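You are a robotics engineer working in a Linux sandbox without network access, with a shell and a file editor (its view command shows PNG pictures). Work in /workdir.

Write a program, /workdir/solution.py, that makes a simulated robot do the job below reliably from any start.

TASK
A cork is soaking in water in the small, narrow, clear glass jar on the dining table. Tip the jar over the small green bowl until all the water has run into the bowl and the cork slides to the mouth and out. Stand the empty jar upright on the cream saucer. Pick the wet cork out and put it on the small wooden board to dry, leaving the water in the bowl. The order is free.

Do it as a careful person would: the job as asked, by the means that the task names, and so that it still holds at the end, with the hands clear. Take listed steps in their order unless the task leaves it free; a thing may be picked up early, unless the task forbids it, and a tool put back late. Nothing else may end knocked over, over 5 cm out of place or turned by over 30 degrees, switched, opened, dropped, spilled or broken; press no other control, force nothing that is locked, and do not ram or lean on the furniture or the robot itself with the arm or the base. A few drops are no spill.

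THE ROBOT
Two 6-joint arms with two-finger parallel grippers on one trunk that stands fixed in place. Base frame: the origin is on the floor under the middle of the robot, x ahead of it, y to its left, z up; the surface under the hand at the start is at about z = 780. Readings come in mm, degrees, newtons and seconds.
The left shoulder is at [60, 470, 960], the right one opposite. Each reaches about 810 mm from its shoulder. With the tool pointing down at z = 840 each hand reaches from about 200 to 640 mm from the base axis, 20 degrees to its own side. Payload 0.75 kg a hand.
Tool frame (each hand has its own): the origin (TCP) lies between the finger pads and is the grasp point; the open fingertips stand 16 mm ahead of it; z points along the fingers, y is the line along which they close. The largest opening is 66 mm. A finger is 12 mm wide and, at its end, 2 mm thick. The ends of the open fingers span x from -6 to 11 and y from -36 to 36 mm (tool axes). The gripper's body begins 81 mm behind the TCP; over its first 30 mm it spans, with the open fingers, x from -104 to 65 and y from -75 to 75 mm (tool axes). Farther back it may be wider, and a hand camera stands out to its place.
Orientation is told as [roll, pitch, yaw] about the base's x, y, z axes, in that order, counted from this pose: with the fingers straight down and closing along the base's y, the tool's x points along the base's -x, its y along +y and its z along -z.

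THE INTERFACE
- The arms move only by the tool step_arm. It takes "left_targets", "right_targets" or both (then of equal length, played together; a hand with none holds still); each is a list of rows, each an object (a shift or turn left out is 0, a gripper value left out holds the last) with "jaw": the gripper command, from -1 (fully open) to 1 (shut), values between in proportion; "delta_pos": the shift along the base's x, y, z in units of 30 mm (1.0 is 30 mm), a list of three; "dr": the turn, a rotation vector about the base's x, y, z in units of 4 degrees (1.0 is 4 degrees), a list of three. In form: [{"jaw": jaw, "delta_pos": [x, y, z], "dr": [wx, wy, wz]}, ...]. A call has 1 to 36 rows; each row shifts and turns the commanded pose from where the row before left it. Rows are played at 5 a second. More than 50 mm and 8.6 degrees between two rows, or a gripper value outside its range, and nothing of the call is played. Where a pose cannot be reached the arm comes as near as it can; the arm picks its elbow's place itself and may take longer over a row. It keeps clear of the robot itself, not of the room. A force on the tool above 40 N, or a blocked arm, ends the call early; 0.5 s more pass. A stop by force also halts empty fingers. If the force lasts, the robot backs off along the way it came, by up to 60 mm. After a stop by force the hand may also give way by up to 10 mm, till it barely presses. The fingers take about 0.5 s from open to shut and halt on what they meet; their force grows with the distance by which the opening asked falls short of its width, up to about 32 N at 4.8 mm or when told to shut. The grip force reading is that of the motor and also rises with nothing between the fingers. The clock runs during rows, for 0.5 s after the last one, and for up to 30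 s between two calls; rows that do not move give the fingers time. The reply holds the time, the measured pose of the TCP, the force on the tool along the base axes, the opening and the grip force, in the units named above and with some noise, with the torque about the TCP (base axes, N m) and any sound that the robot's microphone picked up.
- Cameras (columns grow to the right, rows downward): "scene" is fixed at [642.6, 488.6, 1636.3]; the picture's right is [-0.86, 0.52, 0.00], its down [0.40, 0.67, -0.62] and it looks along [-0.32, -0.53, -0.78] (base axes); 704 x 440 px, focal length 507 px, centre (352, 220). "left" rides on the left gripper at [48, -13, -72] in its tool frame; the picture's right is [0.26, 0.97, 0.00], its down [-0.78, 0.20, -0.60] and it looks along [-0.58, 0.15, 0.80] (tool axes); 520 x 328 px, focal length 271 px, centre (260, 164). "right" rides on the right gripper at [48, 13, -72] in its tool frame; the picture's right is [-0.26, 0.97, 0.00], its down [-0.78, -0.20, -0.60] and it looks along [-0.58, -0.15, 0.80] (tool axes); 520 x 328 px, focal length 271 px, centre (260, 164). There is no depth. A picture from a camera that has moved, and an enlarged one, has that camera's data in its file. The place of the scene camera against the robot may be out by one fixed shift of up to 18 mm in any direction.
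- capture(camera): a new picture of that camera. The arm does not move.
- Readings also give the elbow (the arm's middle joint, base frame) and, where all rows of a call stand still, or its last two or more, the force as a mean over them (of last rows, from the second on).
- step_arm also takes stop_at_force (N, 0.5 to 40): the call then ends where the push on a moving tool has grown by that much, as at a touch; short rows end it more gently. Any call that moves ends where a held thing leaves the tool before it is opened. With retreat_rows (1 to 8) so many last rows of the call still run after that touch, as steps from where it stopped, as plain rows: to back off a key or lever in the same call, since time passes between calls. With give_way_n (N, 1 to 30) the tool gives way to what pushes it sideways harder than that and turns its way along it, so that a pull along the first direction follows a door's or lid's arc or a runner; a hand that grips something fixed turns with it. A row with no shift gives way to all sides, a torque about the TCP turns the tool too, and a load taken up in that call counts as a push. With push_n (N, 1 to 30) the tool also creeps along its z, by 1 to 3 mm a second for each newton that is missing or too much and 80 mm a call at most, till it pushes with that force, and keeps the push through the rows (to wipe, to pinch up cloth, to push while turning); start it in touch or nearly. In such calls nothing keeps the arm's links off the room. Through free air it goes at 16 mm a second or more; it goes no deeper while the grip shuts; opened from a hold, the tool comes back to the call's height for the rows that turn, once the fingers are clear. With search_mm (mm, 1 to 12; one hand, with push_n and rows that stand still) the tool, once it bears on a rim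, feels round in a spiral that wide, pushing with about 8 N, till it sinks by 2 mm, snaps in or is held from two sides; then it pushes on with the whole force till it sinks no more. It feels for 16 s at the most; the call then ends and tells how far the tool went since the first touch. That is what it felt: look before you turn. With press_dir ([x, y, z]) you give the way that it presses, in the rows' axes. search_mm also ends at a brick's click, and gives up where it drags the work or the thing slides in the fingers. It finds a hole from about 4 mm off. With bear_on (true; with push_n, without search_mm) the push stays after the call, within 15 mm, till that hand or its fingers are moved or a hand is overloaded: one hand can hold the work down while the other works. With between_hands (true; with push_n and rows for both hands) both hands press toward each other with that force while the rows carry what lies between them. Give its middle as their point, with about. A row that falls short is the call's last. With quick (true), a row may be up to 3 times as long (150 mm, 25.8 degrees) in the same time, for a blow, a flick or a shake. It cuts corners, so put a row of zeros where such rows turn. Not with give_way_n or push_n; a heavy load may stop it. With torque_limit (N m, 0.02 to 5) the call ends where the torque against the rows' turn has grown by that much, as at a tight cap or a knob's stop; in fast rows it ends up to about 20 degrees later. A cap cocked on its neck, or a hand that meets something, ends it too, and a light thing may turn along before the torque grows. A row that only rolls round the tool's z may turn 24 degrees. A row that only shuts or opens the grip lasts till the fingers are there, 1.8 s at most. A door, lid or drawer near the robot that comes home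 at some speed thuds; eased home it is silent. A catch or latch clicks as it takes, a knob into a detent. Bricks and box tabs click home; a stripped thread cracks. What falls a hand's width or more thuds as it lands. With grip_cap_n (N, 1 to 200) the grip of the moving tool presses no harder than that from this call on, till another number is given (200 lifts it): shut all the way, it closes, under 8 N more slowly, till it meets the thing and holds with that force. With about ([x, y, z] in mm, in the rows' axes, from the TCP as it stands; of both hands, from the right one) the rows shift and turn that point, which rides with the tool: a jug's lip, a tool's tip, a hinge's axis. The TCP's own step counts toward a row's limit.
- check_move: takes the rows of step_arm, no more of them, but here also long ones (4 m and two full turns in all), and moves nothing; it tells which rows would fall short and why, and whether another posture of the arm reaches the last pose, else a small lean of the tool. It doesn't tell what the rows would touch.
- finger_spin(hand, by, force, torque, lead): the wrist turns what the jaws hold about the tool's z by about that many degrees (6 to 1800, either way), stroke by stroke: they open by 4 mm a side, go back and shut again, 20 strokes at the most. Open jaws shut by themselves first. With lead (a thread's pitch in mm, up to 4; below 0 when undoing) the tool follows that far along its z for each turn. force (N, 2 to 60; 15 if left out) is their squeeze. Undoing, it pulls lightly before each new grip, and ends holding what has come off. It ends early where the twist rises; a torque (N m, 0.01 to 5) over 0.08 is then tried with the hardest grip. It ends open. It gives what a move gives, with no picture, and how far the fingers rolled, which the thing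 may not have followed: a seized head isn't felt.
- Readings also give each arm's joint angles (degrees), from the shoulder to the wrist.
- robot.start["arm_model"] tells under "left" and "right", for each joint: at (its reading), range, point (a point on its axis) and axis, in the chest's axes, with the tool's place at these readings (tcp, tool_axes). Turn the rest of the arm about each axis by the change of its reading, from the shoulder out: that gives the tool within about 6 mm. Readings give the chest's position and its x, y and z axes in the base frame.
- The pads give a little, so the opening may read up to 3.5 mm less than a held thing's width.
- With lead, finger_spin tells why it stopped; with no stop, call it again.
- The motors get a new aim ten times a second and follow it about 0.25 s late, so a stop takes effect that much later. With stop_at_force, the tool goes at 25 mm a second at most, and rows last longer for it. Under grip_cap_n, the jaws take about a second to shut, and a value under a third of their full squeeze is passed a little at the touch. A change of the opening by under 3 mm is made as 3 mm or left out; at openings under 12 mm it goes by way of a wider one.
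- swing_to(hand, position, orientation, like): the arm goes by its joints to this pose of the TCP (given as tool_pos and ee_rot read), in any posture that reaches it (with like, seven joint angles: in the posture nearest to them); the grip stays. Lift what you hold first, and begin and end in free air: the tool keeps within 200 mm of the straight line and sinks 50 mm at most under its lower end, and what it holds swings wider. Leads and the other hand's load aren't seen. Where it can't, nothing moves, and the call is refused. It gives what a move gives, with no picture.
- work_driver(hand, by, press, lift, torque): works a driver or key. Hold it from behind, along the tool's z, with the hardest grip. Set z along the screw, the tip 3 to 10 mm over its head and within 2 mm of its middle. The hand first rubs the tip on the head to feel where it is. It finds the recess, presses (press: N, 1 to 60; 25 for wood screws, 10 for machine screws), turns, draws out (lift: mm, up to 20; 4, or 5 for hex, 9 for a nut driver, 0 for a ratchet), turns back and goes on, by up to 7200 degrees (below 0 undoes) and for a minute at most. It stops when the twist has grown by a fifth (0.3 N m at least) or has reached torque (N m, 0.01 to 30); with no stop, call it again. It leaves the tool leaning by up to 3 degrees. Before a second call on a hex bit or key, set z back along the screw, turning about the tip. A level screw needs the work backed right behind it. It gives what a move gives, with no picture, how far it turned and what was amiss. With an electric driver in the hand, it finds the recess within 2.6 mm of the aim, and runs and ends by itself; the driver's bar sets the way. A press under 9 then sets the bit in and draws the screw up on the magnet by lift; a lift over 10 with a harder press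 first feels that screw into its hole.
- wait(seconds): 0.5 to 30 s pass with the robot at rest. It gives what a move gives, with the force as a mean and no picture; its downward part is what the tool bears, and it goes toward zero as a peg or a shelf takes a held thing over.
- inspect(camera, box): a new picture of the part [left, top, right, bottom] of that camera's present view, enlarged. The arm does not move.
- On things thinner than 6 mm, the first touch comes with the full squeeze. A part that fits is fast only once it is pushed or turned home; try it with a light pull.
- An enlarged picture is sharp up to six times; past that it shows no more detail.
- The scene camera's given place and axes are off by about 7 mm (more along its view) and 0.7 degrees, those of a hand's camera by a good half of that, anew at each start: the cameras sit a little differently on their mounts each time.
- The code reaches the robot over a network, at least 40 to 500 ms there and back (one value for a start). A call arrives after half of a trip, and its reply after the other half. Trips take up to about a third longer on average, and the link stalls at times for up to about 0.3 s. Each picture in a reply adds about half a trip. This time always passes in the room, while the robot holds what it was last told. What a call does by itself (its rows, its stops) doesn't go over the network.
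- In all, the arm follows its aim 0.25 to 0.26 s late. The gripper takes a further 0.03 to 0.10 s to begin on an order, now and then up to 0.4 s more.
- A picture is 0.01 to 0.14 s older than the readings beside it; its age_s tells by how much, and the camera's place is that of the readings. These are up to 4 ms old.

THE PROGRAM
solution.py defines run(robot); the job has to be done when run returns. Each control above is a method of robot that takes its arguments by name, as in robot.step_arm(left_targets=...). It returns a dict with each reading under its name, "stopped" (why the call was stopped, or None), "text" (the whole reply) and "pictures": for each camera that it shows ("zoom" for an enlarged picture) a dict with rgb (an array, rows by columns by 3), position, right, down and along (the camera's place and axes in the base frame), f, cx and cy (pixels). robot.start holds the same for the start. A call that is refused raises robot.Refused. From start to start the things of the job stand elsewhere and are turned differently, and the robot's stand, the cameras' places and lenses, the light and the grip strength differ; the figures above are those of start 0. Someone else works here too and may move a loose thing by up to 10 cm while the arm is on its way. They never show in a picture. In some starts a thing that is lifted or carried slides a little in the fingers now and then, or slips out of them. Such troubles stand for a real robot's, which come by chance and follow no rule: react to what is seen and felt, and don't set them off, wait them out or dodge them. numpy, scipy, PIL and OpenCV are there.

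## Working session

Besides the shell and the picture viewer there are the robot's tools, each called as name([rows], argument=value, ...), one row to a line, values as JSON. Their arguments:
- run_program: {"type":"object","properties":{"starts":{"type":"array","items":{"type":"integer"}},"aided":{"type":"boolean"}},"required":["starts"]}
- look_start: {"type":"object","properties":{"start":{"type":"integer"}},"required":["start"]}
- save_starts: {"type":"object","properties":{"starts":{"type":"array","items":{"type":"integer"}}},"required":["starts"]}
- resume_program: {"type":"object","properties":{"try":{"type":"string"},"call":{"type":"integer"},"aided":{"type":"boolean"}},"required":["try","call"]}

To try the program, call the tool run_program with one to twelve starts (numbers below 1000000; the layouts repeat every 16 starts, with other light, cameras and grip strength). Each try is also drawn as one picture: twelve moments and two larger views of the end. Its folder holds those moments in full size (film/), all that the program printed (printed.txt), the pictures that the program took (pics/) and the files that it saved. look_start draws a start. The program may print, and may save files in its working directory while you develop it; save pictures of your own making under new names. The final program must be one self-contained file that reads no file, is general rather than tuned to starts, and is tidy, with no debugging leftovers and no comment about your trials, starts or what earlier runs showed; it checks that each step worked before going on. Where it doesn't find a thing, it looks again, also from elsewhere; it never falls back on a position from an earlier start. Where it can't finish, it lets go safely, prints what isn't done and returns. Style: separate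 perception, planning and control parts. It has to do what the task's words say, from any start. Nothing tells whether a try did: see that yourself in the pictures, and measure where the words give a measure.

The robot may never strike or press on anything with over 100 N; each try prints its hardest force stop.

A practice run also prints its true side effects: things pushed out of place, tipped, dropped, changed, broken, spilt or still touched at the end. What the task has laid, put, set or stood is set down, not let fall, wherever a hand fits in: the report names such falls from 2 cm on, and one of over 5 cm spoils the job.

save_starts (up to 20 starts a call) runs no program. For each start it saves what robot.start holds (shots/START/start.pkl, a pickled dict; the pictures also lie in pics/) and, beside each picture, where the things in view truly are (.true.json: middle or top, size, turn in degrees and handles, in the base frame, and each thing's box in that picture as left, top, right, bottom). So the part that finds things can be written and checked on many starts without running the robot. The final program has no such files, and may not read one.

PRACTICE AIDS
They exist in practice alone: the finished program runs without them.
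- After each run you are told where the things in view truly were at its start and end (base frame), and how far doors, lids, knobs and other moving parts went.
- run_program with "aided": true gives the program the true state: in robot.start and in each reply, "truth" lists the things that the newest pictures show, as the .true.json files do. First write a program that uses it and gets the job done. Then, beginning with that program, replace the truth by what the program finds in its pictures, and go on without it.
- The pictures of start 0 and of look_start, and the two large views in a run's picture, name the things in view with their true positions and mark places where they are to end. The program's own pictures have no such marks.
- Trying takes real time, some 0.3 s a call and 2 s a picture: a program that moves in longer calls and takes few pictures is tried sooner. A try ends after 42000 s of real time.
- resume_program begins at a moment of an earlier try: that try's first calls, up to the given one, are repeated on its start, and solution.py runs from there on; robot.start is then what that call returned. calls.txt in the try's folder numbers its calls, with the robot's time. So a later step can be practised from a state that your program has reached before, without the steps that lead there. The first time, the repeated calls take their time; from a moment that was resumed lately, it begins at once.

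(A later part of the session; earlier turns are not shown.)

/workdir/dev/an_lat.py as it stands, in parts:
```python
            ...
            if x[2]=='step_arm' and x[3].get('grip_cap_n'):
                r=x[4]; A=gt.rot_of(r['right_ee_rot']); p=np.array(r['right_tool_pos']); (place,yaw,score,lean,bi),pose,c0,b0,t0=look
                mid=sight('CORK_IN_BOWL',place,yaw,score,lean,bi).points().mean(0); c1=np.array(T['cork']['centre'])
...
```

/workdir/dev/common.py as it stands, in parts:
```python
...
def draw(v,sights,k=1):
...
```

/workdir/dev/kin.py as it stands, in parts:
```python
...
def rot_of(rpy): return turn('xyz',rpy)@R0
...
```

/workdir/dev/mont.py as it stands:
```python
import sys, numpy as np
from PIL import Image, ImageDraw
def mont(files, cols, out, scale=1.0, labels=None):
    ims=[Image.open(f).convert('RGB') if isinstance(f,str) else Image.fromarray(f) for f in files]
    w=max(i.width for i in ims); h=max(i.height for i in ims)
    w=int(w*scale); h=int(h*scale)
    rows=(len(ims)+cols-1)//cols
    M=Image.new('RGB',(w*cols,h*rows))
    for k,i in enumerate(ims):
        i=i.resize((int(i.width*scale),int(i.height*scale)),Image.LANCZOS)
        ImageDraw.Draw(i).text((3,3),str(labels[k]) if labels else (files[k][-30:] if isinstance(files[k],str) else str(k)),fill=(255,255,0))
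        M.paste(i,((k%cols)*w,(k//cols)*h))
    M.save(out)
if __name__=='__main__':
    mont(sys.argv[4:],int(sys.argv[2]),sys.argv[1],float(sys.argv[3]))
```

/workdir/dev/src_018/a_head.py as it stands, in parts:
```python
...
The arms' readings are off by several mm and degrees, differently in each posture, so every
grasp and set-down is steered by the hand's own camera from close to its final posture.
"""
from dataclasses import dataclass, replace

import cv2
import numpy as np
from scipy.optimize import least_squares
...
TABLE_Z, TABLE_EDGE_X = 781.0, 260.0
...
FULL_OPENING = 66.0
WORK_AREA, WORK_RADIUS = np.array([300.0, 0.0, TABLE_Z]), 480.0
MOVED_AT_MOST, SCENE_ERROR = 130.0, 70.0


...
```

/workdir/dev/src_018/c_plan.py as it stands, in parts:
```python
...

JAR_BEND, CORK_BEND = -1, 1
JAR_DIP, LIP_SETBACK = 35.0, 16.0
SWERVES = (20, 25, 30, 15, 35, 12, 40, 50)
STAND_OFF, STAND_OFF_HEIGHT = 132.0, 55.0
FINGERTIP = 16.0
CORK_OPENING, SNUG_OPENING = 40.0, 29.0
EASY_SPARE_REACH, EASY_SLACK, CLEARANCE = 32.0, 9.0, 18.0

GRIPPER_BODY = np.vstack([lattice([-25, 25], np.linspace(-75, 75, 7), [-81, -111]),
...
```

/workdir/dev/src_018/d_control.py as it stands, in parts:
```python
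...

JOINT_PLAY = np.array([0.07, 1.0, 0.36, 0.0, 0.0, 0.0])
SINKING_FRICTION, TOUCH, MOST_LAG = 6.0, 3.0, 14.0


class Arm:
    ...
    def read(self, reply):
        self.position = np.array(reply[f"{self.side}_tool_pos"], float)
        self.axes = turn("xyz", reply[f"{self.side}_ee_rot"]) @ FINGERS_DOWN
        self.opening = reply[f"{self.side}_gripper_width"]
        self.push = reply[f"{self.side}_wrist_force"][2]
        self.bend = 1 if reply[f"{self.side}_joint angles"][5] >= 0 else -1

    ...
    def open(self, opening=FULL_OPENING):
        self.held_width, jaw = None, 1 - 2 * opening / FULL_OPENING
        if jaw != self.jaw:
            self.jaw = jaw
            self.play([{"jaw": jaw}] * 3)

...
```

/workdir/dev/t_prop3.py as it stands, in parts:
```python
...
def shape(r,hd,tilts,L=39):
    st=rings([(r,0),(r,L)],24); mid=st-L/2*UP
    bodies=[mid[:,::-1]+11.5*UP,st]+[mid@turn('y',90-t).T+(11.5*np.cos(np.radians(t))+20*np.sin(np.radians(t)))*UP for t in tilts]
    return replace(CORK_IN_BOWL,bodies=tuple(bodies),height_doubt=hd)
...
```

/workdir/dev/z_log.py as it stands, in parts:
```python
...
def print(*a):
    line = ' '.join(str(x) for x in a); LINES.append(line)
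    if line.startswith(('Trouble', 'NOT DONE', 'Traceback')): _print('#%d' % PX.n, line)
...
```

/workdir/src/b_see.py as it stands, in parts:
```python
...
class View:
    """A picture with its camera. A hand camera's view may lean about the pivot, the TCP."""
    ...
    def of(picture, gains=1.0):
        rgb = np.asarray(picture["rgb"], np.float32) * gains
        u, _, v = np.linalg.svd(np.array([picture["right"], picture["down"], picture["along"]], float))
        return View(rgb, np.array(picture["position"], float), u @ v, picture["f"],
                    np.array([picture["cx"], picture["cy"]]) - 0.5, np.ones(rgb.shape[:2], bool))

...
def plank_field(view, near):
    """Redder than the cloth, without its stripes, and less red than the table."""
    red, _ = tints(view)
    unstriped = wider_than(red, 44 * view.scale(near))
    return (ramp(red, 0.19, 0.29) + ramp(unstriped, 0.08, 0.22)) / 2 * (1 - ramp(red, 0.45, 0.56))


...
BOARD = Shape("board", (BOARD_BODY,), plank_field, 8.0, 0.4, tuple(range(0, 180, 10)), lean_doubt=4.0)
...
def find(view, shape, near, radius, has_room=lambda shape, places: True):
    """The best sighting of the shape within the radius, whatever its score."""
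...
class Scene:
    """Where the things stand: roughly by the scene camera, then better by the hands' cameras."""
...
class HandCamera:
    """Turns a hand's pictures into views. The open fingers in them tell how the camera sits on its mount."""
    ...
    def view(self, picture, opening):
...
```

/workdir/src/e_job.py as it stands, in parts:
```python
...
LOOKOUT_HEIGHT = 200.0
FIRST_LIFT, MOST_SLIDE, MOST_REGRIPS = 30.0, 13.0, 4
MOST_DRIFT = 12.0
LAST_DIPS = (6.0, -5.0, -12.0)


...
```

```bash
cd /workdir; python - <<'E'
def sub(f,a,b):
    s=open(f).read(); assert s.count(a)==1,(f,a); open(f,'w').write(s.replace(a,b))
sub('src/a_head.py','''grasp and set-down is steered by the hand's own camera from close to its final posture.
"""''','''grasp and set-down is steered by the hand's own camera from close to its final posture.

Perception fits the outlines of known shapes to pictures. Planning turns what was seen into poses
and paths. Control plays them on an arm. The job strings these together: the left hand takes the
jar, the right hand the cork.
"""''')
sub('src/a_head.py','''WORK_AREA, WORK_RADIUS = np.array([300.0, 0.0, TABLE_Z]), 480.0
MOVED_AT_MOST, SCENE_ERROR = 130.0, 70.0
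''','''WORK_AREA, WORK_RADIUS = np.array([300.0, 0.0, TABLE_Z]), 480.0  # all that the hands can reach
MOVED_AT_MOST = 130.0  # how far a thing may be from where it was last seen
SCENE_ERROR = 70.0  # how far the scene camera and a hand's camera may disagree
''')
sub('src/c_plan.py','''JAR_BEND, CORK_BEND = -1, 1
JAR_DIP, LIP_SETBACK = 35.0, 16.0
SWERVES = (20, 25, 30, 15, 35, 12, 40, 50)
STAND_OFF, STAND_OFF_HEIGHT = 132.0, 55.0
FINGERTIP = 16.0
CORK_OPENING, SNUG_OPENING = 40.0, 29.0
''','''JAR_BEND, CORK_BEND = -1, 1
JAR_DIP = 35.0  # how far the fingers point below level on the upright jar
SWERVES = (20, 25, 30, 15, 35, 12, 40, 50)  # in order of preference
STAND_OFF, STAND_OFF_HEIGHT = 132.0, 55.0  # the jar's foot before the pour, from the bowl's foot
LIP_SETBACK = 16.0  # how far short of the bowl's middle the lip stays
FINGERTIP = 16.0  # ahead of the TCP
CORK_OPENING, SNUG_OPENING = 40.0, 29.0
''')
sub('src/d_control.py','''JOINT_PLAY = np.array([0.07, 1.0, 0.36, 0.0, 0.0, 0.0])
SINKING_FRICTION, TOUCH, MOST_LAG = 6.0, 3.0, 14.0
''','''JOINT_PLAY = np.array([0.07, 1.0, 0.36, 0.0, 0.0, 0.0])  # how far friction keeps each joint short of its aim
SINKING_FRICTION, TOUCH = 6.0, 2.5  # N: the push read while sinking freely, and what a touch adds to it
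MOST_LAG = 14.0  # a hand that stays this far above its aim rests on something
''')
sub('src/e_job.py','''FIRST_LIFT, MOST_SLIDE, MOST_REGRIPS = 30.0, 13.0, 4
MOST_DRIFT = 12.0
LAST_DIPS = (6.0, -5.0, -12.0)
''','''FIRST_LIFT = 30.0  # enough to clear the table and the saucer's rim
MOST_SLIDE, MOST_REGRIPS = 13.0, 4  # of the jar in the fingers
MOST_DRIFT = 12.0  # of the cork while the fingers come down around it
LAST_DIPS = (6.0, -5.0, -12.0)  # each further pour ends steeper
''')
E
dev/build.sh; python -m pyflakes solution.py 2>&1 | head; awk 'length>120' solution.py; grep -n "truth\|open(\"\|pickle\|print(" solution.py; md5sum solution.py; cp solution.py dev/solution_021.py
```

```text
1172 solution.py
python3.13: No module named pyflakes
1158:            print(f"Trouble: {trouble}.")
1172:        print(f"{'Done' if worked else 'NOT DONE'}: {step}.")
4472314803eccbdade4c8dc9c3a830fa  solution.py
```

run_program(starts=[1008,1009,1010,1011,1012,1013,1014,1015,1016,1017,1018,1019])

```text
start 1008: the program ran to its end; ended at 155 s after 83 calls; force stops 0; side effects: none; picture: runs/021_start1008/film.png
truly, at the start (base frame, mm): glass jar middle [470.0, 70.0, 828.0], turned -90.0 degrees; bowl middle [402.0, -70.0, 811.0], turned -136.0 degrees; saucer middle [470.0, 230.0, 789.0], turned -90.0 degrees; cork middle [470.0, 70.0, 813.0], turned -94.0 degrees; wooden board middle [470.0, -280.0, 791.0], turned -90.0 degrees
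truly, at the end (base frame, mm): glass jar middle [472.0, 237.0, 833.0], turned -75.0 degrees; bowl middle [402.0, -70.0, 811.0], turned -136.0 degrees; saucer middle [471.0, 230.0, 789.0], turned -90.0 degrees; cork middle [477.0, -272.0, 813.0], turned 57.0 degrees; wooden board middle [469.0, -280.0, 791.0], turned -90.0 degrees
Done: pour the water and the cork into the bowl.
Done: stand the jar on the saucer.
Done: clear the left hand.
Done: put the cork on the board.
Done: clear the right hand.

start 1009: the program ran to its end; ended at 147 s after 88 calls; force stops 0; side effects: none; picture: runs/021_start1009/film.png
truly, at the start (base frame, mm): glass jar middle [420.0, 120.0, 828.0], turned -90.0 degrees; bowl middle [418.0, -43.0, 812.0], turned -122.0 degrees; saucer middle [420.0, 280.0, 789.0], turned -90.0 degrees; cork middle [420.0, 120.0, 812.0], turned -92.0 degrees; wooden board middle [420.0, -230.0, 791.0], turned -90.0 degrees
truly, at the end (base frame, mm): glass jar middle [417.0, 279.0, 833.0], turned -73.0 degrees; bowl middle [418.0, -43.0, 811.0], turned -122.0 degrees; saucer middle [420.0, 280.0, 789.0], turned -90.0 degrees; cork middle [419.0, -231.0, 813.0], turned 89.0 degrees; wooden board middle [420.0, -227.0, 791.0], turned -90.0 degrees
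Done: pour the water and the cork into the bowl.
Done: stand the jar on the saucer.
Done: clear the left hand.
Done: put the cork on the board.
Done: clear the right hand.

start 1010: the program ran to its end; ended at 141 s after 86 calls; force stops 0; side effects: none; picture: runs/021_start1010/film.png
truly, at the start (base frame, mm): glass jar middle [470.0, 120.0, 828.0], turned -90.0 degrees; bowl middle [434.0, -22.0, 812.0], turned -152.0 degrees; saucer middle [470.0, 280.0, 789.0], turned -90.0 degrees; wooden board middle [470.0, -230.0, 791.0], turned -90.0 degrees
truly, at the end (base frame, mm): glass jar middle [469.0, 286.0, 833.0], turned -73.0 degrees; bowl middle [434.0, -22.0, 811.0], turned -152.0 degrees; saucer middle [471.0, 279.0, 789.0], turned -91.0 degrees; cork middle [465.0, -238.0, 813.0], turned 67.0 degrees; wooden board middle [470.0, -230.0, 791.0], turned -90.0 degrees
Done: pour the water and the cork into the bowl.
Done: stand the jar on the saucer.
Done: clear the left hand.
Done: put the cork on the board.
Done: clear the right hand.

start 1011: the program ran to its end; ended at 141 s after 86 calls; force stops 0; side effects: none; picture: runs/021_start1011/film.png
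truly, at the start (base frame, mm): glass jar middle [470.0, 120.0, 828.0], turned -90.0 degrees; bowl middle [396.0, -33.0, 812.0], turned 0.0 degrees; saucer middle [470.0, 280.0, 789.0], turned -90.0 degrees; wooden board middle [470.0, -230.0, 791.0], turned -90.0 degrees
truly, at the end (base frame, mm): glass jar middle [466.0, 281.0, 833.0], turned -77.0 degrees; bowl middle [396.0, -33.0, 811.0], turned 0.0 degrees; saucer middle [471.0, 280.0, 789.0], turned -90.0 degrees; cork middle [468.0, -232.0, 813.0], turned 128.0 degrees; wooden board middle [471.0, -230.0, 791.0], turned -90.0 degrees
Done: pour the water and the cork into the bowl.
Done: stand the jar on the saucer.
Done: clear the left hand.
Done: put the cork on the board.
Done: clear the right hand.

start 1012: the program ran to its end; ended at 138 s after 84 calls; force stops 0; side effects: none; picture: runs/021_start1012/film.png
truly, at the start (base frame, mm): glass jar middle [420.0, 70.0, 828.0], turned -90.0 degrees; bowl middle [401.0, -67.0, 812.0], turned 80.0 degrees; saucer middle [420.0, 230.0, 789.0], turned -90.0 degrees; cork middle [420.0, 70.0, 809.0], turned -95.0 degrees; wooden board middle [420.0, -280.0, 791.0], turned -90.0 degrees
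truly, at the end (base frame, mm): glass jar middle [429.0, 233.0, 833.0], turned -77.0 degrees; bowl middle [401.0, -67.0, 812.0], turned 80.0 degrees; saucer middle [420.0, 231.0, 789.0], turned -90.0 degrees; cork middle [428.0, -266.0, 813.0], turned -103.0 degrees; wooden board middle [420.0, -280.0, 791.0], turned -90.0 degrees
Done: pour the water and the cork into the bowl.
Done: stand the jar on the saucer.
Done: clear the left hand.
Done: put the cork on the board.
Done: clear the right hand.

start 1013: the program ran to its end; ended at 166 s after 84 calls; force stops 0; side effects: none; picture: runs/021_start1013/film.png
truly, at the start (base frame, mm): glass jar middle [420.0, 70.0, 828.0], turned -90.0 degrees; bowl middle [354.0, -65.0, 812.0], turned -61.0 degrees; saucer middle [420.0, 230.0, 789.0], turned -90.0 degrees; wooden board middle [420.0, -280.0, 791.0], turned -90.0 degrees
truly, at the end (base frame, mm): glass jar middle [418.0, 231.0, 833.0], turned -77.0 degrees; bowl middle [354.0, -65.0, 811.0], turned -61.0 degrees; saucer middle [420.0, 230.0, 789.0], turned -90.0 degrees; cork middle [416.0, -280.0, 813.0], turned -83.0 degrees; wooden board middle [419.0, -280.0, 791.0], turned -90.0 degrees
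Done: pour the water and the cork into the bowl.
Done: stand the jar on the saucer.
Done: clear the left hand.
Done: put the cork on the board.
Done: clear the right hand.

start 1014: the program ran to its end; ended at 144 s after 86 calls; force stops 0; side effects: none; picture: runs/021_start1014/film.png
truly, at the start (base frame, mm): glass jar middle [420.0, 70.0, 828.0], turned -90.0 degrees; bowl middle [404.0, -85.0, 812.0], turned -167.0 degrees; saucer middle [420.0, 230.0, 789.0], turned -90.0 degrees; wooden board middle [420.0, -280.0, 791.0], turned -90.0 degrees
truly, at the end (base frame, mm): glass jar middle [418.0, 231.0, 833.0], turned -77.0 degrees; bowl middle [404.0, -85.0, 811.0], turned -167.0 degrees; saucer middle [420.0, 230.0, 789.0], turned -90.0 degrees; cork middle [411.0, -281.0, 813.0], turned 158.0 degrees; wooden board middle [421.0, -280.0, 791.0], turned -90.0 degrees
Done: pour the water and the cork into the bowl.
Done: stand the jar on the saucer.
Done: clear the left hand.
Done: put the cork on the board.
Done: clear the right hand.

start 1015: the program ran to its end; ended at 149 s after 87 calls; force stops 0; side effects: none; picture: runs/021_start1015/film.png
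truly, at the start (base frame, mm): glass jar middle [470.0, 20.0, 828.0], turned -90.0 degrees; bowl middle [400.0, -109.0, 812.0], turned -3.0 degrees; saucer middle [470.0, 180.0, 789.0], turned -90.0 degrees; wooden board middle [470.0, -330.0, 791.0], turned -90.0 degrees
truly, at the end (base frame, mm): glass jar middle [466.0, 180.0, 833.0], turned -79.0 degrees; bowl middle [400.0, -109.0, 811.0], turned -3.0 degrees; saucer middle [470.0, 180.0, 789.0], turned -90.0 degrees; cork middle [472.0, -334.0, 813.0], turned -49.0 degrees; wooden board middle [470.0, -330.0, 791.0], turned -90.0 degrees
Done: pour the water and the cork into the bowl.
Done: stand the jar on the saucer.
Done: clear the left hand.
Done: put the cork on the board.
Done: clear the right hand.

start 1016: the program ran to its end; ended at 345 s after 218 calls; force stops 0; side effects: none; picture: runs/021_start1016/film.png
truly, at the start (base frame, mm): glass jar middle [470.0, 70.0, 828.0], turned -90.0 degrees; bowl middle [555.0, -90.0, 812.0], turned -13.0 degrees; saucer middle [470.0, 230.0, 789.0], turned -90.0 degrees; wooden board middle [470.0, -280.0, 791.0], turned -90.0 degrees
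truly, at the end (base frame, mm): glass jar middle [473.0, 233.0, 833.0], turned -79.0 degrees; bowl middle [555.0, -90.0, 811.0], turned -13.0 degrees; saucer middle [470.0, 231.0, 789.0], turned -90.0 degrees; cork middle [474.0, -269.0, 812.0], turned 86.0 degrees; wooden board middle [470.0, -280.0, 791.0], turned -90.0 degrees
Trouble: the jar slid in the fingers.
Trouble: the right arm cannot reach that far.
Trouble: the right arm cannot reach that far.
Trouble: the right arm cannot reach that far.
Trouble: the right arm cannot reach that far.
Trouble: the right arm cannot reach that far.
Trouble: the board was not found.
Trouble: the board was not found.
Done: pour the water and the cork into the bowl.
Done: stand the jar on the saucer.
Done: clear the left hand.
Done: put the cork on the board.
Done: clear the right hand.

start 1017: the program ran to its end; ended at 163 s after 87 calls; force stops 0; side effects: none; picture: runs/021_start1017/film.png
truly, at the start (base frame, mm): glass jar middle [420.0, 120.0, 828.0], turned -90.0 degrees; bowl middle [504.0, -34.0, 812.0], turned -136.0 degrees; saucer middle [420.0, 280.0, 789.0], turned -90.0 degrees; cork middle [420.0, 120.0, 810.0], turned -88.0 degrees; wooden board middle [420.0, -230.0, 791.0], turned -90.0 degrees
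truly, at the end (base frame, mm): glass jar middle [420.0, 282.0, 833.0], turned -73.0 degrees; bowl middle [504.0, -34.0, 811.0], turned -136.0 degrees; saucer middle [420.0, 281.0, 789.0], turned -90.0 degrees; cork middle [421.0, -228.0, 813.0], turned 151.0 degrees; wooden board middle [418.0, -229.0, 791.0], turned -90.0 degrees
Trouble: the left arm cannot swing there (it found no way there; nothing moved).
Done: pour the water and the cork into the bowl.
Done: stand the jar on the saucer.
Done: clear the left hand.
Done: put the cork on the board.
Done: clear the right hand.

start 1018: the program ran to its end; ended at 148 s after 84 calls; force stops 0; side effects: none; picture: runs/021_start1018/film.png
truly, at the start (base frame, mm): glass jar middle [470.0, 70.0, 828.0], turned -90.0 degrees; bowl middle [403.0, -65.0, 812.0], turned 29.0 degrees; saucer middle [470.0, 230.0, 789.0], turned -90.0 degrees; wooden board middle [470.0, -280.0, 791.0], turned -90.0 degrees
truly, at the end (base frame, mm): glass jar middle [469.0, 231.0, 833.0], turned -76.0 degrees; bowl middle [403.0, -65.0, 811.0], turned 29.0 degrees; saucer middle [470.0, 229.0, 789.0], turned -90.0 degrees; cork middle [470.0, -282.0, 813.0], turned 113.0 degrees; wooden board middle [469.0, -280.0, 791.0], turned -90.0 degrees
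Done: pour the water and the cork into the bowl.
Done: stand the jar on the saucer.
Done: clear the left hand.
Done: put the cork on the board.
Done: clear the right hand.

start 1019: the program ran to its end; ended at 137 s after 87 calls; force stops 0; side effects: none; picture: runs/021_start1019/film.png
truly, at the start (base frame, mm): glass jar middle [470.0, 70.0, 828.0], turned -90.0 degrees; bowl middle [510.0, -67.0, 812.0], turned 81.0 degrees; saucer middle [470.0, 230.0, 789.0], turned -90.0 degrees; cork middle [470.0, 70.0, 810.0], turned -92.0 degrees; wooden board middle [470.0, -280.0, 791.0], turned -90.0 degrees
truly, at the end (base frame, mm): glass jar middle [469.0, 238.0, 833.0], turned -76.0 degrees; bowl middle [510.0, -67.0, 811.0], turned 81.0 degrees; saucer middle [470.0, 230.0, 789.0], turned -90.0 degrees; cork middle [464.0, -279.0, 813.0], turned -142.0 degrees; wooden board middle [470.0, -280.0, 791.0], turned -90.0 degrees
Done: pour the water and the cork into the bowl.
Done: stand the jar on the saucer.
Done: clear the left hand.
Done: put the cork on the board.
Done: clear the right hand.
```

View /workdir/runs/021_start1016/film.png

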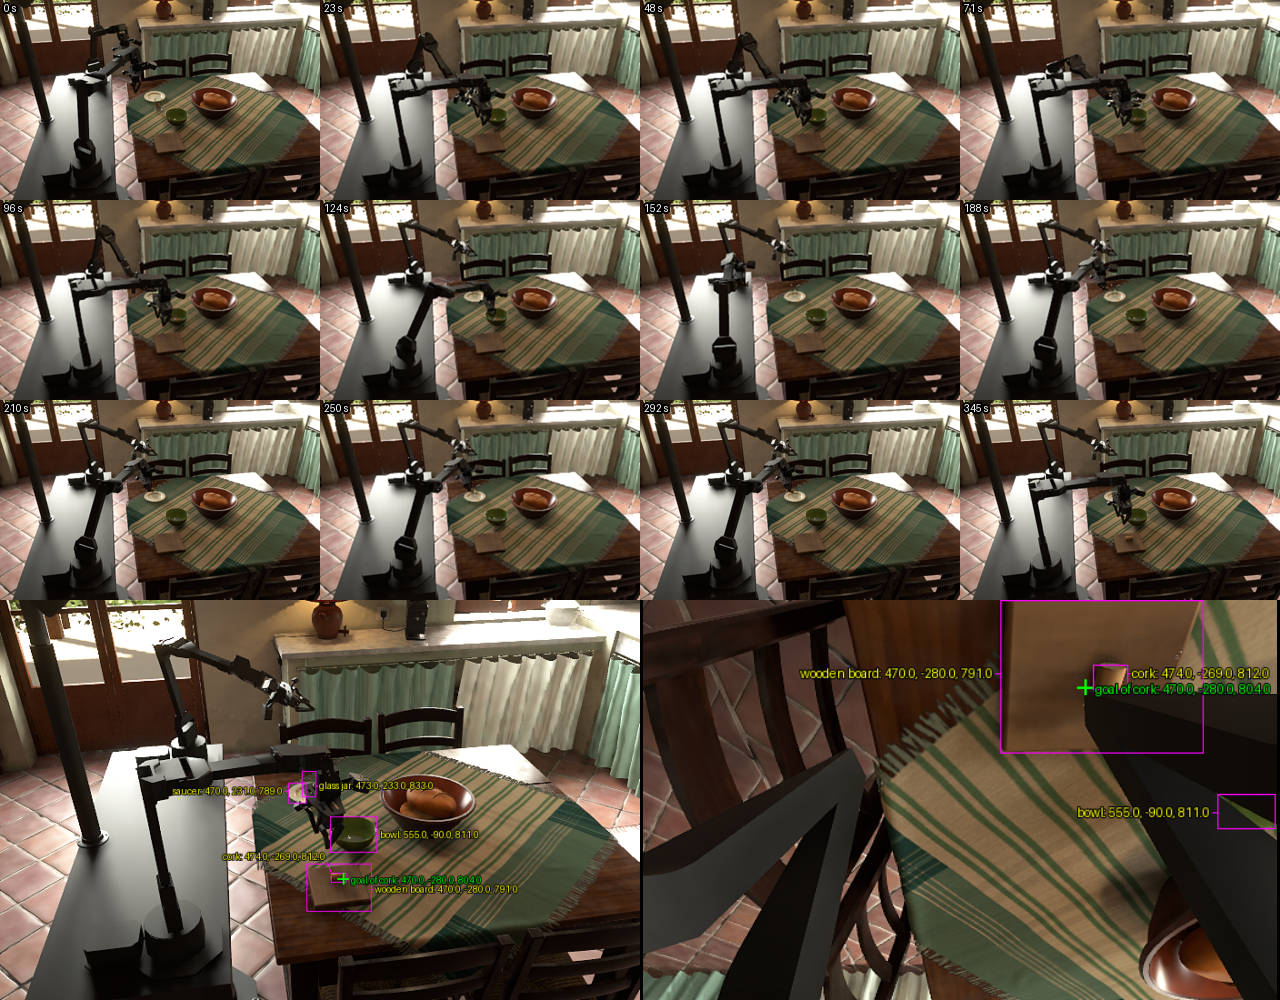

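```bash
cd /workdir; cat runs/021_start1016/calls.txt | sed -n 60,220p | awk '{printf "%s %s %s | ", $1,$2,$4} NR%8==0{print ""}'; echo; python - <<'E'
import glob,json,os
import numpy as np
for f in sorted(glob.glob('/workdir/runs/021_start1016/pics/*.json')):
    if 'true' in f: continue
    j=json.load(open(f)); print(os.path.basename(f),np.round(j['position']),np.round(j['along'],2))
E
```

```text
60 104.0 step_arm | 61 106.1 step_arm | 62 111.2 step_arm | 63 111.6 capture | 64 112.3 capture | 65 117.0 step_arm | 66 117.2 capture | 67 119.2 step_arm | 
68 119.3 capture | 69 120.1 capture | 70 124.0 step_arm | 71 124.2 capture | 72 126.4 step_arm | 73 127.7 step_arm | 74 127.8 capture | 75 129.2 step_arm | 
76 130.5 step_arm | 77 131.7 step_arm | 78 133.0 step_arm | 79 134.2 step_arm | 80 135.5 step_arm | 81 136.7 step_arm | 82 138.0 step_arm | 83 138.1 capture | 
84 140.6 step_arm | 85 142.4 step_arm | 86 142.6 capture | 87 145.5 step_arm | 88 152.4 step_arm | 89 152.5 capture | 90 155.1 step_arm | 91 155.2 capture | 
92 158.6 step_arm | 93 158.8 capture | 94 161.7 step_arm | 95 161.8 capture | 96 163.7 step_arm | 97 165.5 step_arm | 98 165.7 capture | 99 166.2 capture | 
100 169.4 step_arm | 101 169.5 capture | 102 171.8 step_arm | 103 171.9 capture | 104 174.1 step_arm | 105 174.2 capture | 106 177.0 step_arm | 107 177.2 capture | 
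108 179.2 step_arm | 109 180.9 step_arm | 110 181.0 capture | 111 184.0 step_arm | 112 184.2 capture | 113 186.2 step_arm | 114 187.9 step_arm | 115 188.1 capture | 
116 188.5 capture | 117 191.5 step_arm | 118 191.6 capture | 119 193.8 step_arm | 120 193.9 capture | 121 196.2 step_arm | 122 196.3 capture | 123 199.1 step_arm | 
124 199.3 capture | 125 201.3 step_arm | 126 203.0 step_arm | 127 203.1 capture | 128 205.9 step_arm | 129 206.0 capture | 130 208.1 step_arm | 131 209.7 step_arm | 
132 209.9 capture | 133 210.3 capture | 134 213.4 step_arm | 135 213.5 capture | 136 215.7 step_arm | 137 215.8 capture | 138 218.0 step_arm | 139 218.1 capture | 
140 220.5 step_arm | 141 220.7 capture | 142 223.1 step_arm | 143 223.2 capture | 144 225.6 step_arm | 145 225.8 capture | 146 230.1 step_arm | 147 230.3 capture | 
148 233.6 step_arm | 149 233.8 capture | 150 237.8 step_arm | 151 237.9 capture | 152 241.9 step_arm | 153 242.1 capture | 154 246.4 step_arm | 155 246.6 capture | 
156 248.6 step_arm | 157 250.2 step_arm | 158 250.4 capture | 159 250.9 capture | 160 253.9 step_arm | 161 254.1 capture | 162 256.2 step_arm | 163 256.4 capture | 
164 258.6 step_arm | 165 258.7 capture | 166 261.1 step_arm | 167 261.3 capture | 168 263.7 step_arm | 169 263.8 capture | 170 266.2 step_arm | 171 266.4 capture | 
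172 270.7 step_arm | 173 270.9 capture | 174 274.6 step_arm | 175 274.7 capture | 176 278.8 step_arm | 177 278.9 capture | 178 282.9 step_arm | 179 283.1 capture | 
180 287.4 step_arm | 181 287.6 capture | 182 289.6 step_arm | 183 291.3 step_arm | 184 291.4 capture | 185 291.9 capture | 186 294.9 step_arm | 187 295.1 capture | 
188 297.2 step_arm | 189 297.4 capture | 190 299.6 step_arm | 191 299.7 capture | 192 302.1 step_arm | 193 302.2 capture | 194 304.7 step_arm | 195 304.8 capture | 
196 307.2 step_arm | 197 307.3 capture | 198 311.7 step_arm | 199 311.8 capture | 200 315.5 step_arm | 201 315.7 capture | 202 319.6 step_arm | 203 319.8 capture | 
204 322.6 step_arm | 205 326.6 step_arm | 206 327.9 step_arm | 207 329.1 step_arm | 208 330.4 step_arm | 209 331.4 step_arm | 210 333.1 step_arm | 211 335.0 step_arm | 
212 336.6 step_arm | 213 338.5 step_arm | 214 340.7 step_arm | 215 340.9 capture | 216 341.4 capture | 217 343.6 step_arm | 218 345.2 step_arm | 
000_left.json [ 224.   86. 1200.] [ 0.57  0.16 -0.8 ]
000_right.json [ 268. -146. 1159.] [ 0.57 -0.16 -0.8 ]
000_scene.json [  234. -1408.  1761.] [ 0.12  0.84 -0.52]
006_left.json [ 489.  -46. 1076.] [ 0.19 -0.29 -0.94]
008_left.json [ 480.   78. 1105.] [ 0.24 -0.27 -0.93]
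011_left.json [ 440.   90. 1033.] [ 0.23 -0.28 -0.93]
013_left.json [447.  91. 990.] [ 0.23 -0.28 -0.93]
019_left.json [439.  92. 958.] [ 0.24 -0.29 -0.93]
033_left.json [ 438.   90. 1108.] [ 0.23 -0.28 -0.93]
035_left.json [ 438.   86. 1030.] [ 0.23 -0.28 -0.93]
037_left.json [438.  90. 991.] [ 0.23 -0.28 -0.93]
042_left.json [437.  88. 955.] [ 0.22 -0.27 -0.94]
045_left.json [490.  56. 987.] [ 0.24 -0.28 -0.93]
055_left.json [432. 224. 983.] [ 0.28 -0.24 -0.93]
056_left.json [432. 224. 983.] [ 0.28 -0.24 -0.93]
058_left.json [438. 244. 978.] [ 0.3  -0.22 -0.93]
060_left.json [439. 248. 976.] [ 0.3  -0.21 -0.93]
075_left.json [ 401.  254. 1033.] [ 0.31 -0.21 -0.93]
080_right.json [242.  76. 984.] [ 0.46  0.86 -0.22]
081_right.json [242.  76. 985.] [ 0.46  0.86 -0.22]
083_right.json [ 412. -186. 1030.] [ 0.71  0.34 -0.62]
086_right.json [ 441. -165.  958.] [ 0.72  0.36 -0.59]
087_right.json [ 442. -165.  958.] [ 0.72  0.36 -0.59]
090_right.json [ 459. -109.  946.] [ 0.76 -0.07 -0.65]
093_right.json [ 485. -102.  901.] [ 0.74 -0.08 -0.66]
103_right.json [500. -92. 868.] [ 0.74 -0.08 -0.66]
107_scene.json [  234. -1408.  1761.] [ 0.12  0.84 -0.52]
111_right.json [  83.  119. 1047.] [ 0.75 -0.08 -0.66]
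113_right.json [ 158.  121. 1041.] [ 0.74 -0.08 -0.66]
115_right.json [ 229.   79. 1038.] [ 0.74 -0.09 -0.67]
118_right.json [305.  65. 948.] [ 0.75 -0.06 -0.66]
121_right.json [ 279.   47. 1038.] [ 0.74 -0.08 -0.67]
122_scene.json [  234. -1408.  1761.] [ 0.12  0.84 -0.52]
124_right.json [ 347.   16. 1050.] [ 0.75 -0.07 -0.66]
126_right.json [ 288.   55. 1042.] [ 0.75 -0.07 -0.66]
128_right.json [ 218.   81. 1042.] [ 0.74 -0.08 -0.66]
131_right.json [293.  71. 943.] [ 0.74 -0.08 -0.66]
134_right.json [ 268.   54. 1042.] [ 0.74 -0.07 -0.66]
136_right.json [342.  50. 943.] [ 0.74 -0.09 -0.67]
140_right.json [ 316.   32. 1043.] [ 0.75 -0.07 -0.66]
141_scene.json [  234. -1408.  1761.] [ 0.12  0.84 -0.52]
143_right.json [ 376.   -6. 1045.] [ 0.75 -0.08 -0.66]
145_right.json [ 321.   37. 1042.] [ 0.74 -0.08 -0.66]
147_right.json [ 255.   69. 1037.] [ 0.74 -0.08 -0.66]
150_right.json [328.  58. 944.] [ 0.74 -0.09 -0.67]
153_right.json [ 304.   41. 1044.] [ 0.75 -0.07 -0.66]
155_right.json [372.  29. 944.] [ 0.74 -0.09 -0.67]
159_right.json [ 348.   13. 1042.] [ 0.74 -0.08 -0.67]
160_scene.json [  234. -1408.  1761.] [ 0.12  0.84 -0.52]
162_right.json [ 402.  -25. 1047.] [ 0.75 -0.07 -0.66]
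164_right.json [ 346.   20. 1040.] [ 0.74 -0.08 -0.66]
166_right.json [ 285.   54. 1038.] [ 0.74 -0.09 -0.66]
168_right.json [ 260.   17. 1044.] [ 0.74 -0.08 -0.66]
171_right.json [ 305.  -61. 1044.] [ 0.74 -0.08 -0.66]
173_right.json [ 396.  -63. 1040.] [ 0.74 -0.08 -0.66]
175_right.json [ 205.   92. 1039.] [ 0.75 -0.07 -0.66]
177_right.json [ 130.   19. 1045.] [ 0.75 -0.09 -0.66]
180_right.json [ 239. -176. 1048.] [ 0.75 -0.07 -0.66]
182_right.json [ 461. -177. 1032.] [ 0.74 -0.08 -0.67]
184_right.json [372.  30. 938.] [ 0.74 -0.08 -0.66]
187_right.json [ 348.   13. 1044.] [ 0.74 -0.08 -0.66]
189_scene.json [  234. -1408.  1761.] [ 0.12  0.84 -0.52]
191_right.json [ 402.  -26. 1045.] [ 0.75 -0.08 -0.66]
193_right.json [ 347.   20. 1042.] [ 0.74 -0.07 -0.66]
195_right.json [ 285.   55. 1039.] [ 0.75 -0.09 -0.66]
197_right.json [ 260.   17. 1044.] [ 0.74 -0.09 -0.66]
199_right.json [ 304.  -61. 1044.] [ 0.75 -0.08 -0.66]
202_right.json [ 396.  -63. 1040.] [ 0.75 -0.07 -0.66]
204_right.json [ 206.   92. 1040.] [ 0.75 -0.09 -0.66]
206_right.json [ 130.   17. 1043.] [ 0.74 -0.09 -0.66]
208_right.json [ 239. -175. 1048.] [ 0.75 -0.07 -0.66]
211_right.json [ 462. -176. 1031.] [ 0.74 -0.07 -0.67]
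213_right.json [372.  29. 938.] [ 0.74 -0.08 -0.66]
216_right.json [ 349.   12. 1044.] [ 0.74 -0.07 -0.66]
217_scene.json [  234. -1408.  1761.] [ 0.12  0.84 -0.52]
219_right.json [ 401.  -25. 1044.] [ 0.75 -0.08 -0.66]
221_right.json [ 347.   20. 1042.] [ 0.75 -0.07 -0.66]
223_right.json [ 285.   56. 1042.] [ 0.75 -0.08 -0.66]
225_right.json [ 260.   15. 1040.] [ 0.74 -0.09 -0.66]
227_right.json [ 305.  -61. 1044.] [ 0.74 -0.08 -0.66]
229_right.json [ 395.  -64. 1041.] [ 0.74 -0.07 -0.66]
232_right.json [ 204.   94. 1038.] [ 0.75 -0.08 -0.66]
234_right.json [ 130.   18. 1044.] [ 0.74 -0.09 -0.66]
236_right.json [ 238. -176. 1047.] [ 0.75 -0.07 -0.66]
249_right.json [ 375. -314. 1043.] [ 0.59  0.09 -0.8 ]
250_right.json [ 375. -314. 1043.] [ 0.59  0.09 -0.8 ]
```

save_starts(starts=[1016])

```text
shots/1016: start.pkl, pics/000_scene.true.json, pics/000_right.true.json, pics/000_left.true.json
```

```bash
cd /workdir/dev; cat t_scene.py; cat gt.py | head -40; ls ../shots | wc -l; cat ../runs/021_start1016/pics/080_right.json
```

```text
from common import *
from multiprocessing import Pool
def one(n):
    if isinstance(n,str): st=pickle.load(open(f'/workdir/runs/{n}/log.pkl','rb'))[0][1]; TT=st['truth']
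    else: st=pickle.load(open(f'/workdir/shots/{n}/start.pkl','rb')); TT=json.load(open(f'/workdir/shots/{n}/pics/000_scene.true.json'))['things']
    T={t['name']:at_height(t['centre'],781) for t in TT}
    T['bread']=T['saucer']+[334,-254,0]
    pic=st['pictures']['scene']; sc=Scene(pic); v=View.of(pic,sc.gains); row=[]; SS=[]
    for sh,k in((BOWL,'bowl'),(SAUCER,'saucer'),(BOARD,'wooden board'),(BREAD_BOWL,'bread')):
        s=sc.things.get(sh) or sc.survey(pic,sh); SS.append(s)
        pass
        s2=find(v,sh,sc[BOWL].place if sh is BREAD_BOWL else WORK_AREA,WORK_RADIUS,lambda shp,P:(sc.has_room(shp,P) if sh is not BOWL else P[:,0]>290)&(apart(P,T[k])>130))
        row.append([*(s.place-T[k])[:2],s.score,s2.score])
        if s2.score>s.score-.12 or apart(s.place,T[k])>70: print(n,k,'%.2f'%s.score,s.place-T[k],'false %.2f'%s2.score,s2.place,s2.place-T[k],flush=True)
    return n,np.array(row),v.position,draw(v,SS)
if __name__=='__main__':
    R=Pool(os.cpu_count()).map(one,sorted(int(x) for x in os.listdir('/workdir/shots'))+['011_start201','011_start211']); A=np.array([r[1] for r in R]); np.set_printoptions(precision=2)
    for k,nm in enumerate(['bowl','saucer','board','bread']):
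        rel=A[:,k,:2]-A[:,0,:2]; print(nm,'abs err max',np.sort(np.linalg.norm(A[:,k,:2],axis=1))[-3:].round(),'rel to bowl max',np.linalg.norm(rel,axis=1).max().round(),'scores',np.sort(A[:,k,2])[:5],'false',np.sort(A[:,k,3])[-4:],'least margin',np.sort(A[:,k,2]-A[:,k,3])[:4])
    mg=A[:,:,2]-A[:,:,3]; idx=list(np.argsort(mg[:,2])[:4])+list(np.argsort(mg[:,3])[:2])+list(np.argsort(mg[:,0])[:2])+list(np.argsort(mg[:,1])[:1])
    mont([R[i][3] for i in idx],3,'m0.png',.8,[R[i][0] for i in idx])
"""development ground truth: cloth map and true camera poses"""
import numpy as np, cv2, pickle, json
from scipy.spatial.transform import Rotation as Rot
from scipy.optimize import least_squares
from scipy.ndimage import map_coordinates as mc
class Cam:
    def __init__(s,p):
        s.rgb=p.get('rgb'); s.p=np.array(p['position'],float); R=np.array([p['right'],p['down'],p['along']],float)
        u,_,v=np.linalg.svd(R); s.R=u@v; s.f=p['f']; s.c=np.array([p['cx'],p['cy']])-0.5
    def moved(s,x):
        o=Cam.__new__(Cam); o.__dict__=dict(s.__dict__); o.R=s.R@Rot.from_rotvec(np.radians(x[:3])).as_matrix().T; o.p=s.p+x[3:6]; return o
    def proj(s,P):
        q=(np.asarray(P)-s.p)@s.R.T; return q[...,:2]/np.maximum(q[...,2:],1e-3)*s.f+s.c
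    def ray(s,u):
        u=np.asarray(u,float); return np.concatenate([(u-s.c)/s.f,np.ones(u.shape[:-1]+(1,))],-1)@s.R
    def plane(s,u,z):
        d=s.ray(u); return s.p+d*((z-s.p[2])/d[...,2:])
def ring(c,r,z,n=72):
    a=np.linspace(0,2*np.pi,n,endpoint=False); return np.c_[c[0]+r*np.cos(a),c[1]+r*np.sin(a),0*a+z]
def feat(rgb):
    f=cv2.GaussianBlur(rgb.astype(np.float32),(0,0),0.7)+6
    return np.log(f[...,0])-np.log(f[...,1])
def finger_mask(side):
    m=np.zeros((328,520),np.uint8)
    cv2.fillPoly(m,[np.array([[0,50],[195,55],[195,115],[70,328],[0,328]]),np.array([[322,125],[350,100],[520,185],[520,328],[360,328]])],1)
    return (m if side=='left' else m[:,::-1])>0
def hulls(T):
    H=[]
    for t in T:
        c=t['centre']; n=t['name']; z0,z1=t['foot_top_z']
        if n=='glass jar': H.append(np.r_[ring(c,32,z0),ring(c,32,z1+3)])
        if n=='saucer': H.append(np.r_[ring(c,80,781),ring(c,80,798)])
        if n=='bowl': H.append(np.r_[ring(c,55,781),ring(c,76,843)])
        if n=='wooden board': H.append(np.array([[c[0]+i*82,c[1]+j*87,z] for i in(-1,1) for j in(-1,1) for z in (781,801)]))
    return H
_M=None
def register(cam,side,org,T,x0=None,search=True):
    """org: the jar's starting place (x,y)"""
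    global _M
    if _M is None:
117
{"position": [241.7, 76.4, 984.5], "right": [-0.8501, 0.4986, 0.1697], "down": [0.2547, 0.1069, 0.9611], "along": [0.4611, 0.8602, -0.2179], "f": 270.9, "cx": 260.0, "cy": 164.0, "age_s": 0.024}
```

```bash
cd /workdir/dev; cat > t_1016.py <<'E'
from common import *
import S as M
st=pickle.load(open('/workdir/shots/1016/start.pkl','rb')); pic=st['pictures']['scene']; sc=Scene(pic); v=View.of(pic,sc.gains); print(sc.gains)
for t in sc: print(t.shape.name,'%.2f'%t.score,t.place,t.yaw)
tr=find(v,BOARD,np.array([470,-280,781.]),60); print('true board',tr.score,tr.place)
def load(n):
    j=json.load(open(f'/workdir/runs/021_start1016/pics/{n}.json')); j['rgb']=cv2.imread(f'/workdir/runs/021_start1016/pics/{n}.png')[...,::-1]; return j
cam=HandCamera(st['pictures']['right'],np.array(st['right_tool_pos']),gt.rot_of(st['right_ee_rot']),66)
ims=[draw(v,list(sc)+[tr]),np.repeat((np.clip(plank_field(v,WORK_AREA),0,1)*255).astype(np.uint8)[...,None],3,2)]
near=sc[BOARD].place
for n,w in (('080_right',66),('236_right',22)):
    h=cam.view(load(n),w); s=find(h,BOARD,near if w>60 else np.array([400,-200,781.]),130,sc.has_room); print(n,s.score,s.place,s.lean)
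    ims+=[cv2.resize(draw(h,[s]),(704,440)),cv2.resize(np.repeat((np.clip(plank_field(h,near),0,1)*255).astype(np.uint8)[...,None],3,2),(704,440))]
mont(ims,2,'m0.png',1.15,['']*len(ims))
E
python t_1016.py
```

```text
[1.  1.  1.1]
bowl 0.46 [526.1 -91.1 781. ] 7.227547310635641
bread bowl 0.69 [768.6 -20.5 781. ] 12.27309931288446
saucer 1.00 [433.7 209.3 781. ] 1.5299280778154913
board 0.40 [333.3 363.6 781. ] 35.53002238952094
true board 0.37546634674072266 [ 449.9 -276.8  781. ]
080_right 0.49859715779622393 [324.2 340.2 781. ] [-1.2 -1.4]
236_right 0.5622390859267291 [ 470.9 -284.8  779.9] [ 0.1 -0.7]
```

View /workdir/dev/m0.png

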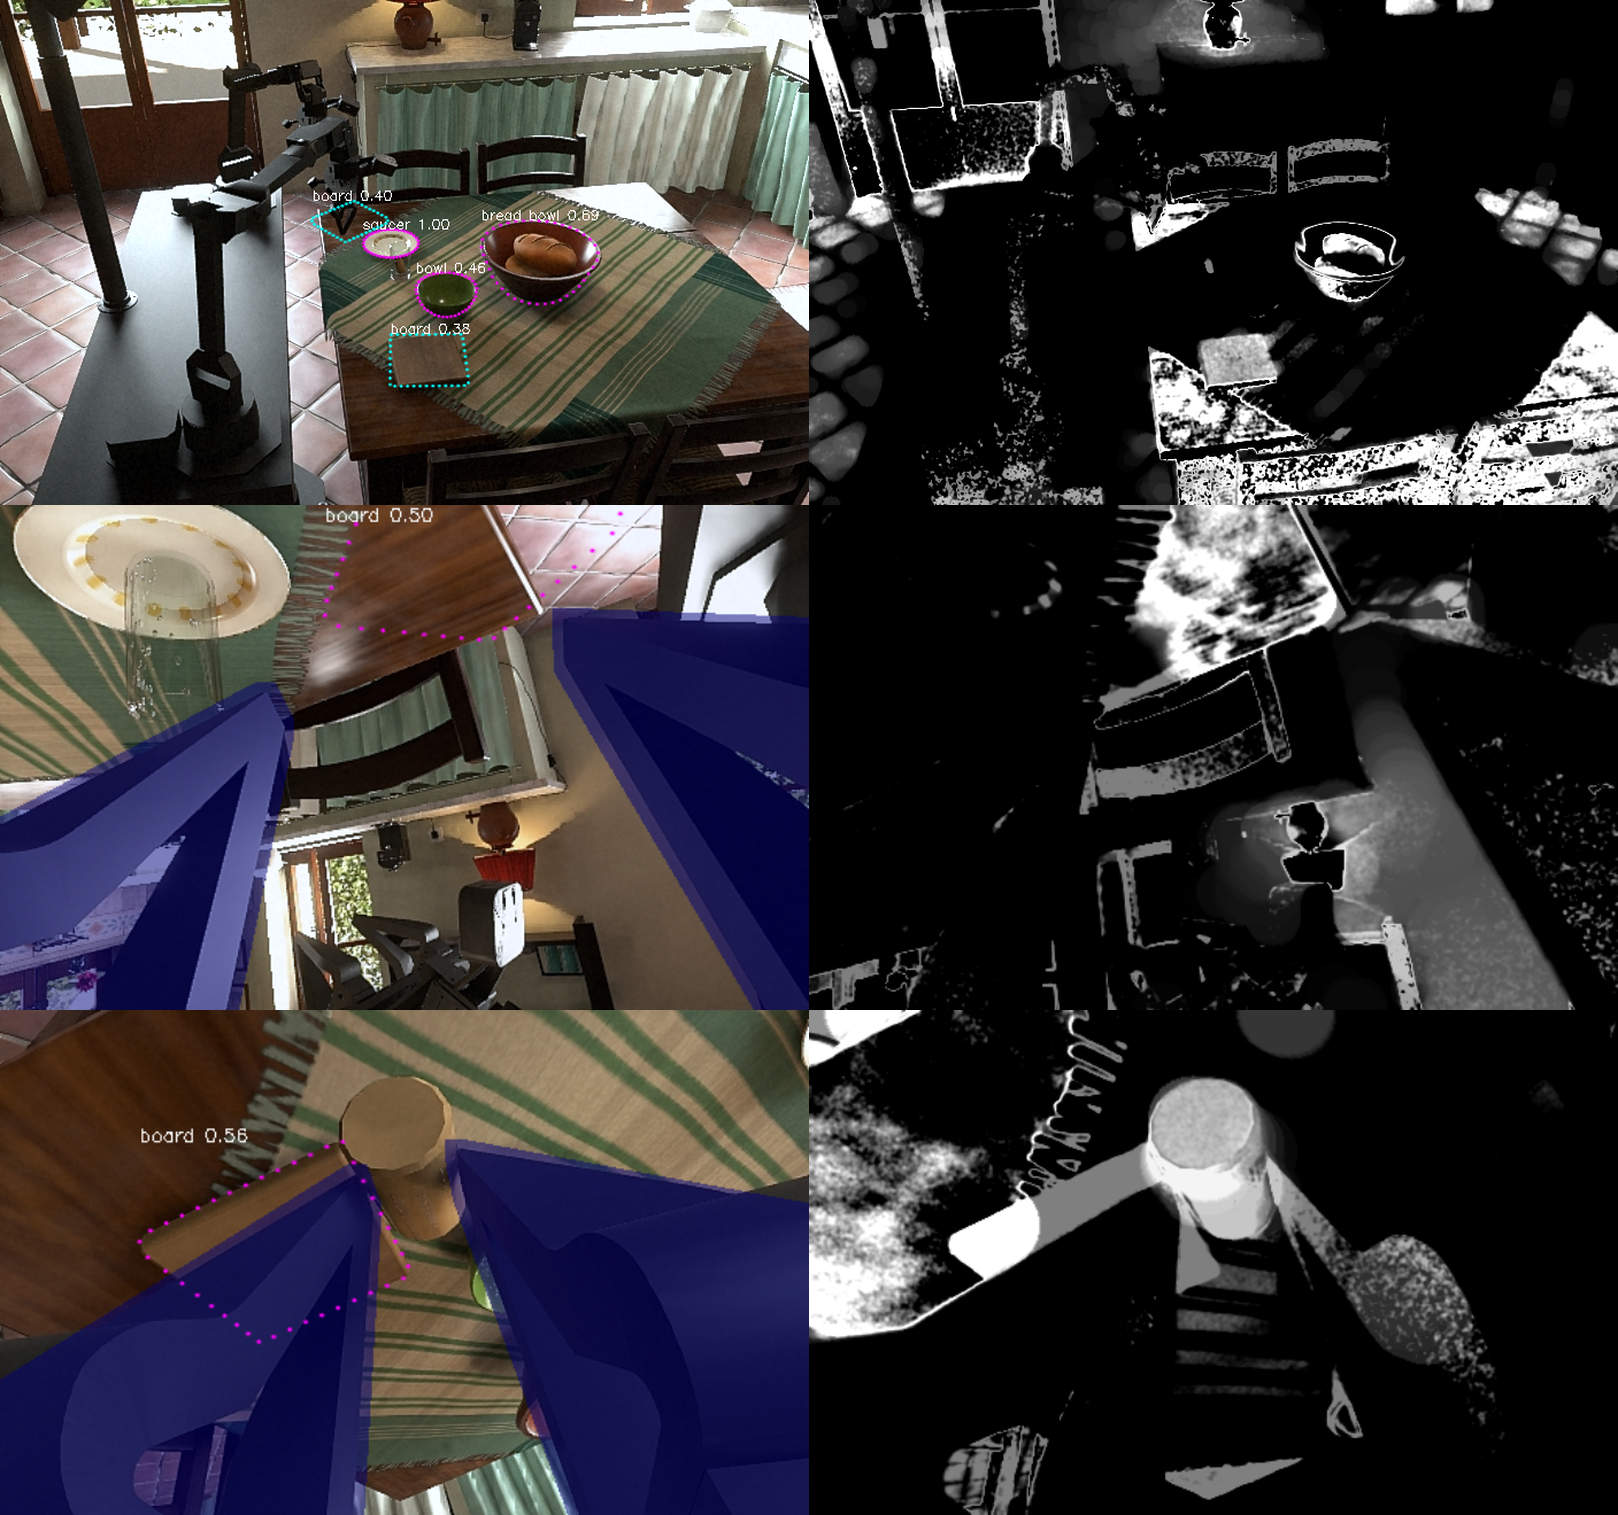

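save_starts(starts=[2000,2001,2002,2003,2004,2005,2006,2007,2008,2009,2010,2011,2012,2013,2014,2015,2016,2017,2018,2019])

```text
shots/2000: start.pkl, pics/000_scene.true.json, pics/000_right.true.json, pics/000_left.true.json
shots/2001: start.pkl, pics/000_scene.true.json, pics/000_right.true.json, pics/000_left.true.json
shots/2002: start.pkl, pics/000_scene.true.json, pics/000_right.true.json, pics/000_left.true.json
shots/2003: start.pkl, pics/000_scene.true.json, pics/000_right.true.json, pics/000_left.true.json
shots/2004: start.pkl, pics/000_scene.true.json, pics/000_right.true.json, pics/000_left.true.json
shots/2005: start.pkl, pics/000_scene.true.json, pics/000_right.true.json, pics/000_left.true.json
shots/2006: start.pkl, pics/000_scene.true.json, pics/000_right.true.json, pics/000_left.true.json
shots/2007: start.pkl, pics/000_scene.true.json, pics/000_right.true.json, pics/000_left.true.json
shots/2008: start.pkl, pics/000_scene.true.json, pics/000_right.true.json, pics/000_left.true.json
shots/2009: start.pkl, pics/000_scene.true.json, pics/000_right.true.json, pics/000_left.true.json
shots/2010: start.pkl, pics/000_scene.true.json, pics/000_right.true.json, pics/000_left.true.json
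shots/2011: start.pkl, pics/000_scene.true.json, pics/000_right.true.json, pics/000_left.true.json
shots/2012: start.pkl, pics/000_scene.true.json, pics/000_right.true.json, pics/000_left.true.json
shots/2013: start.pkl, pics/000_scene.true.json, pics/000_right.true.json, pics/000_left.true.json
shots/2014: start.pkl, pics/000_scene.true.json, pics/000_right.true.json, pics/000_left.true.json
shots/2015: start.pkl, pics/000_scene.true.json, pics/000_right.true.json, pics/000_left.true.json
shots/2016: start.pkl, pics/000_scene.true.json, pics/000_right.true.json, pics/000_left.true.json
shots/2017: start.pkl, pics/000_scene.true.json, pics/000_right.true.json, pics/000_left.true.json
shots/2018: start.pkl, pics/000_scene.true.json, pics/000_right.true.json, pics/000_left.true.json
shots/2019: start.pkl, pics/000_scene.true.json, pics/000_right.true.json, pics/000_left.true.json
```

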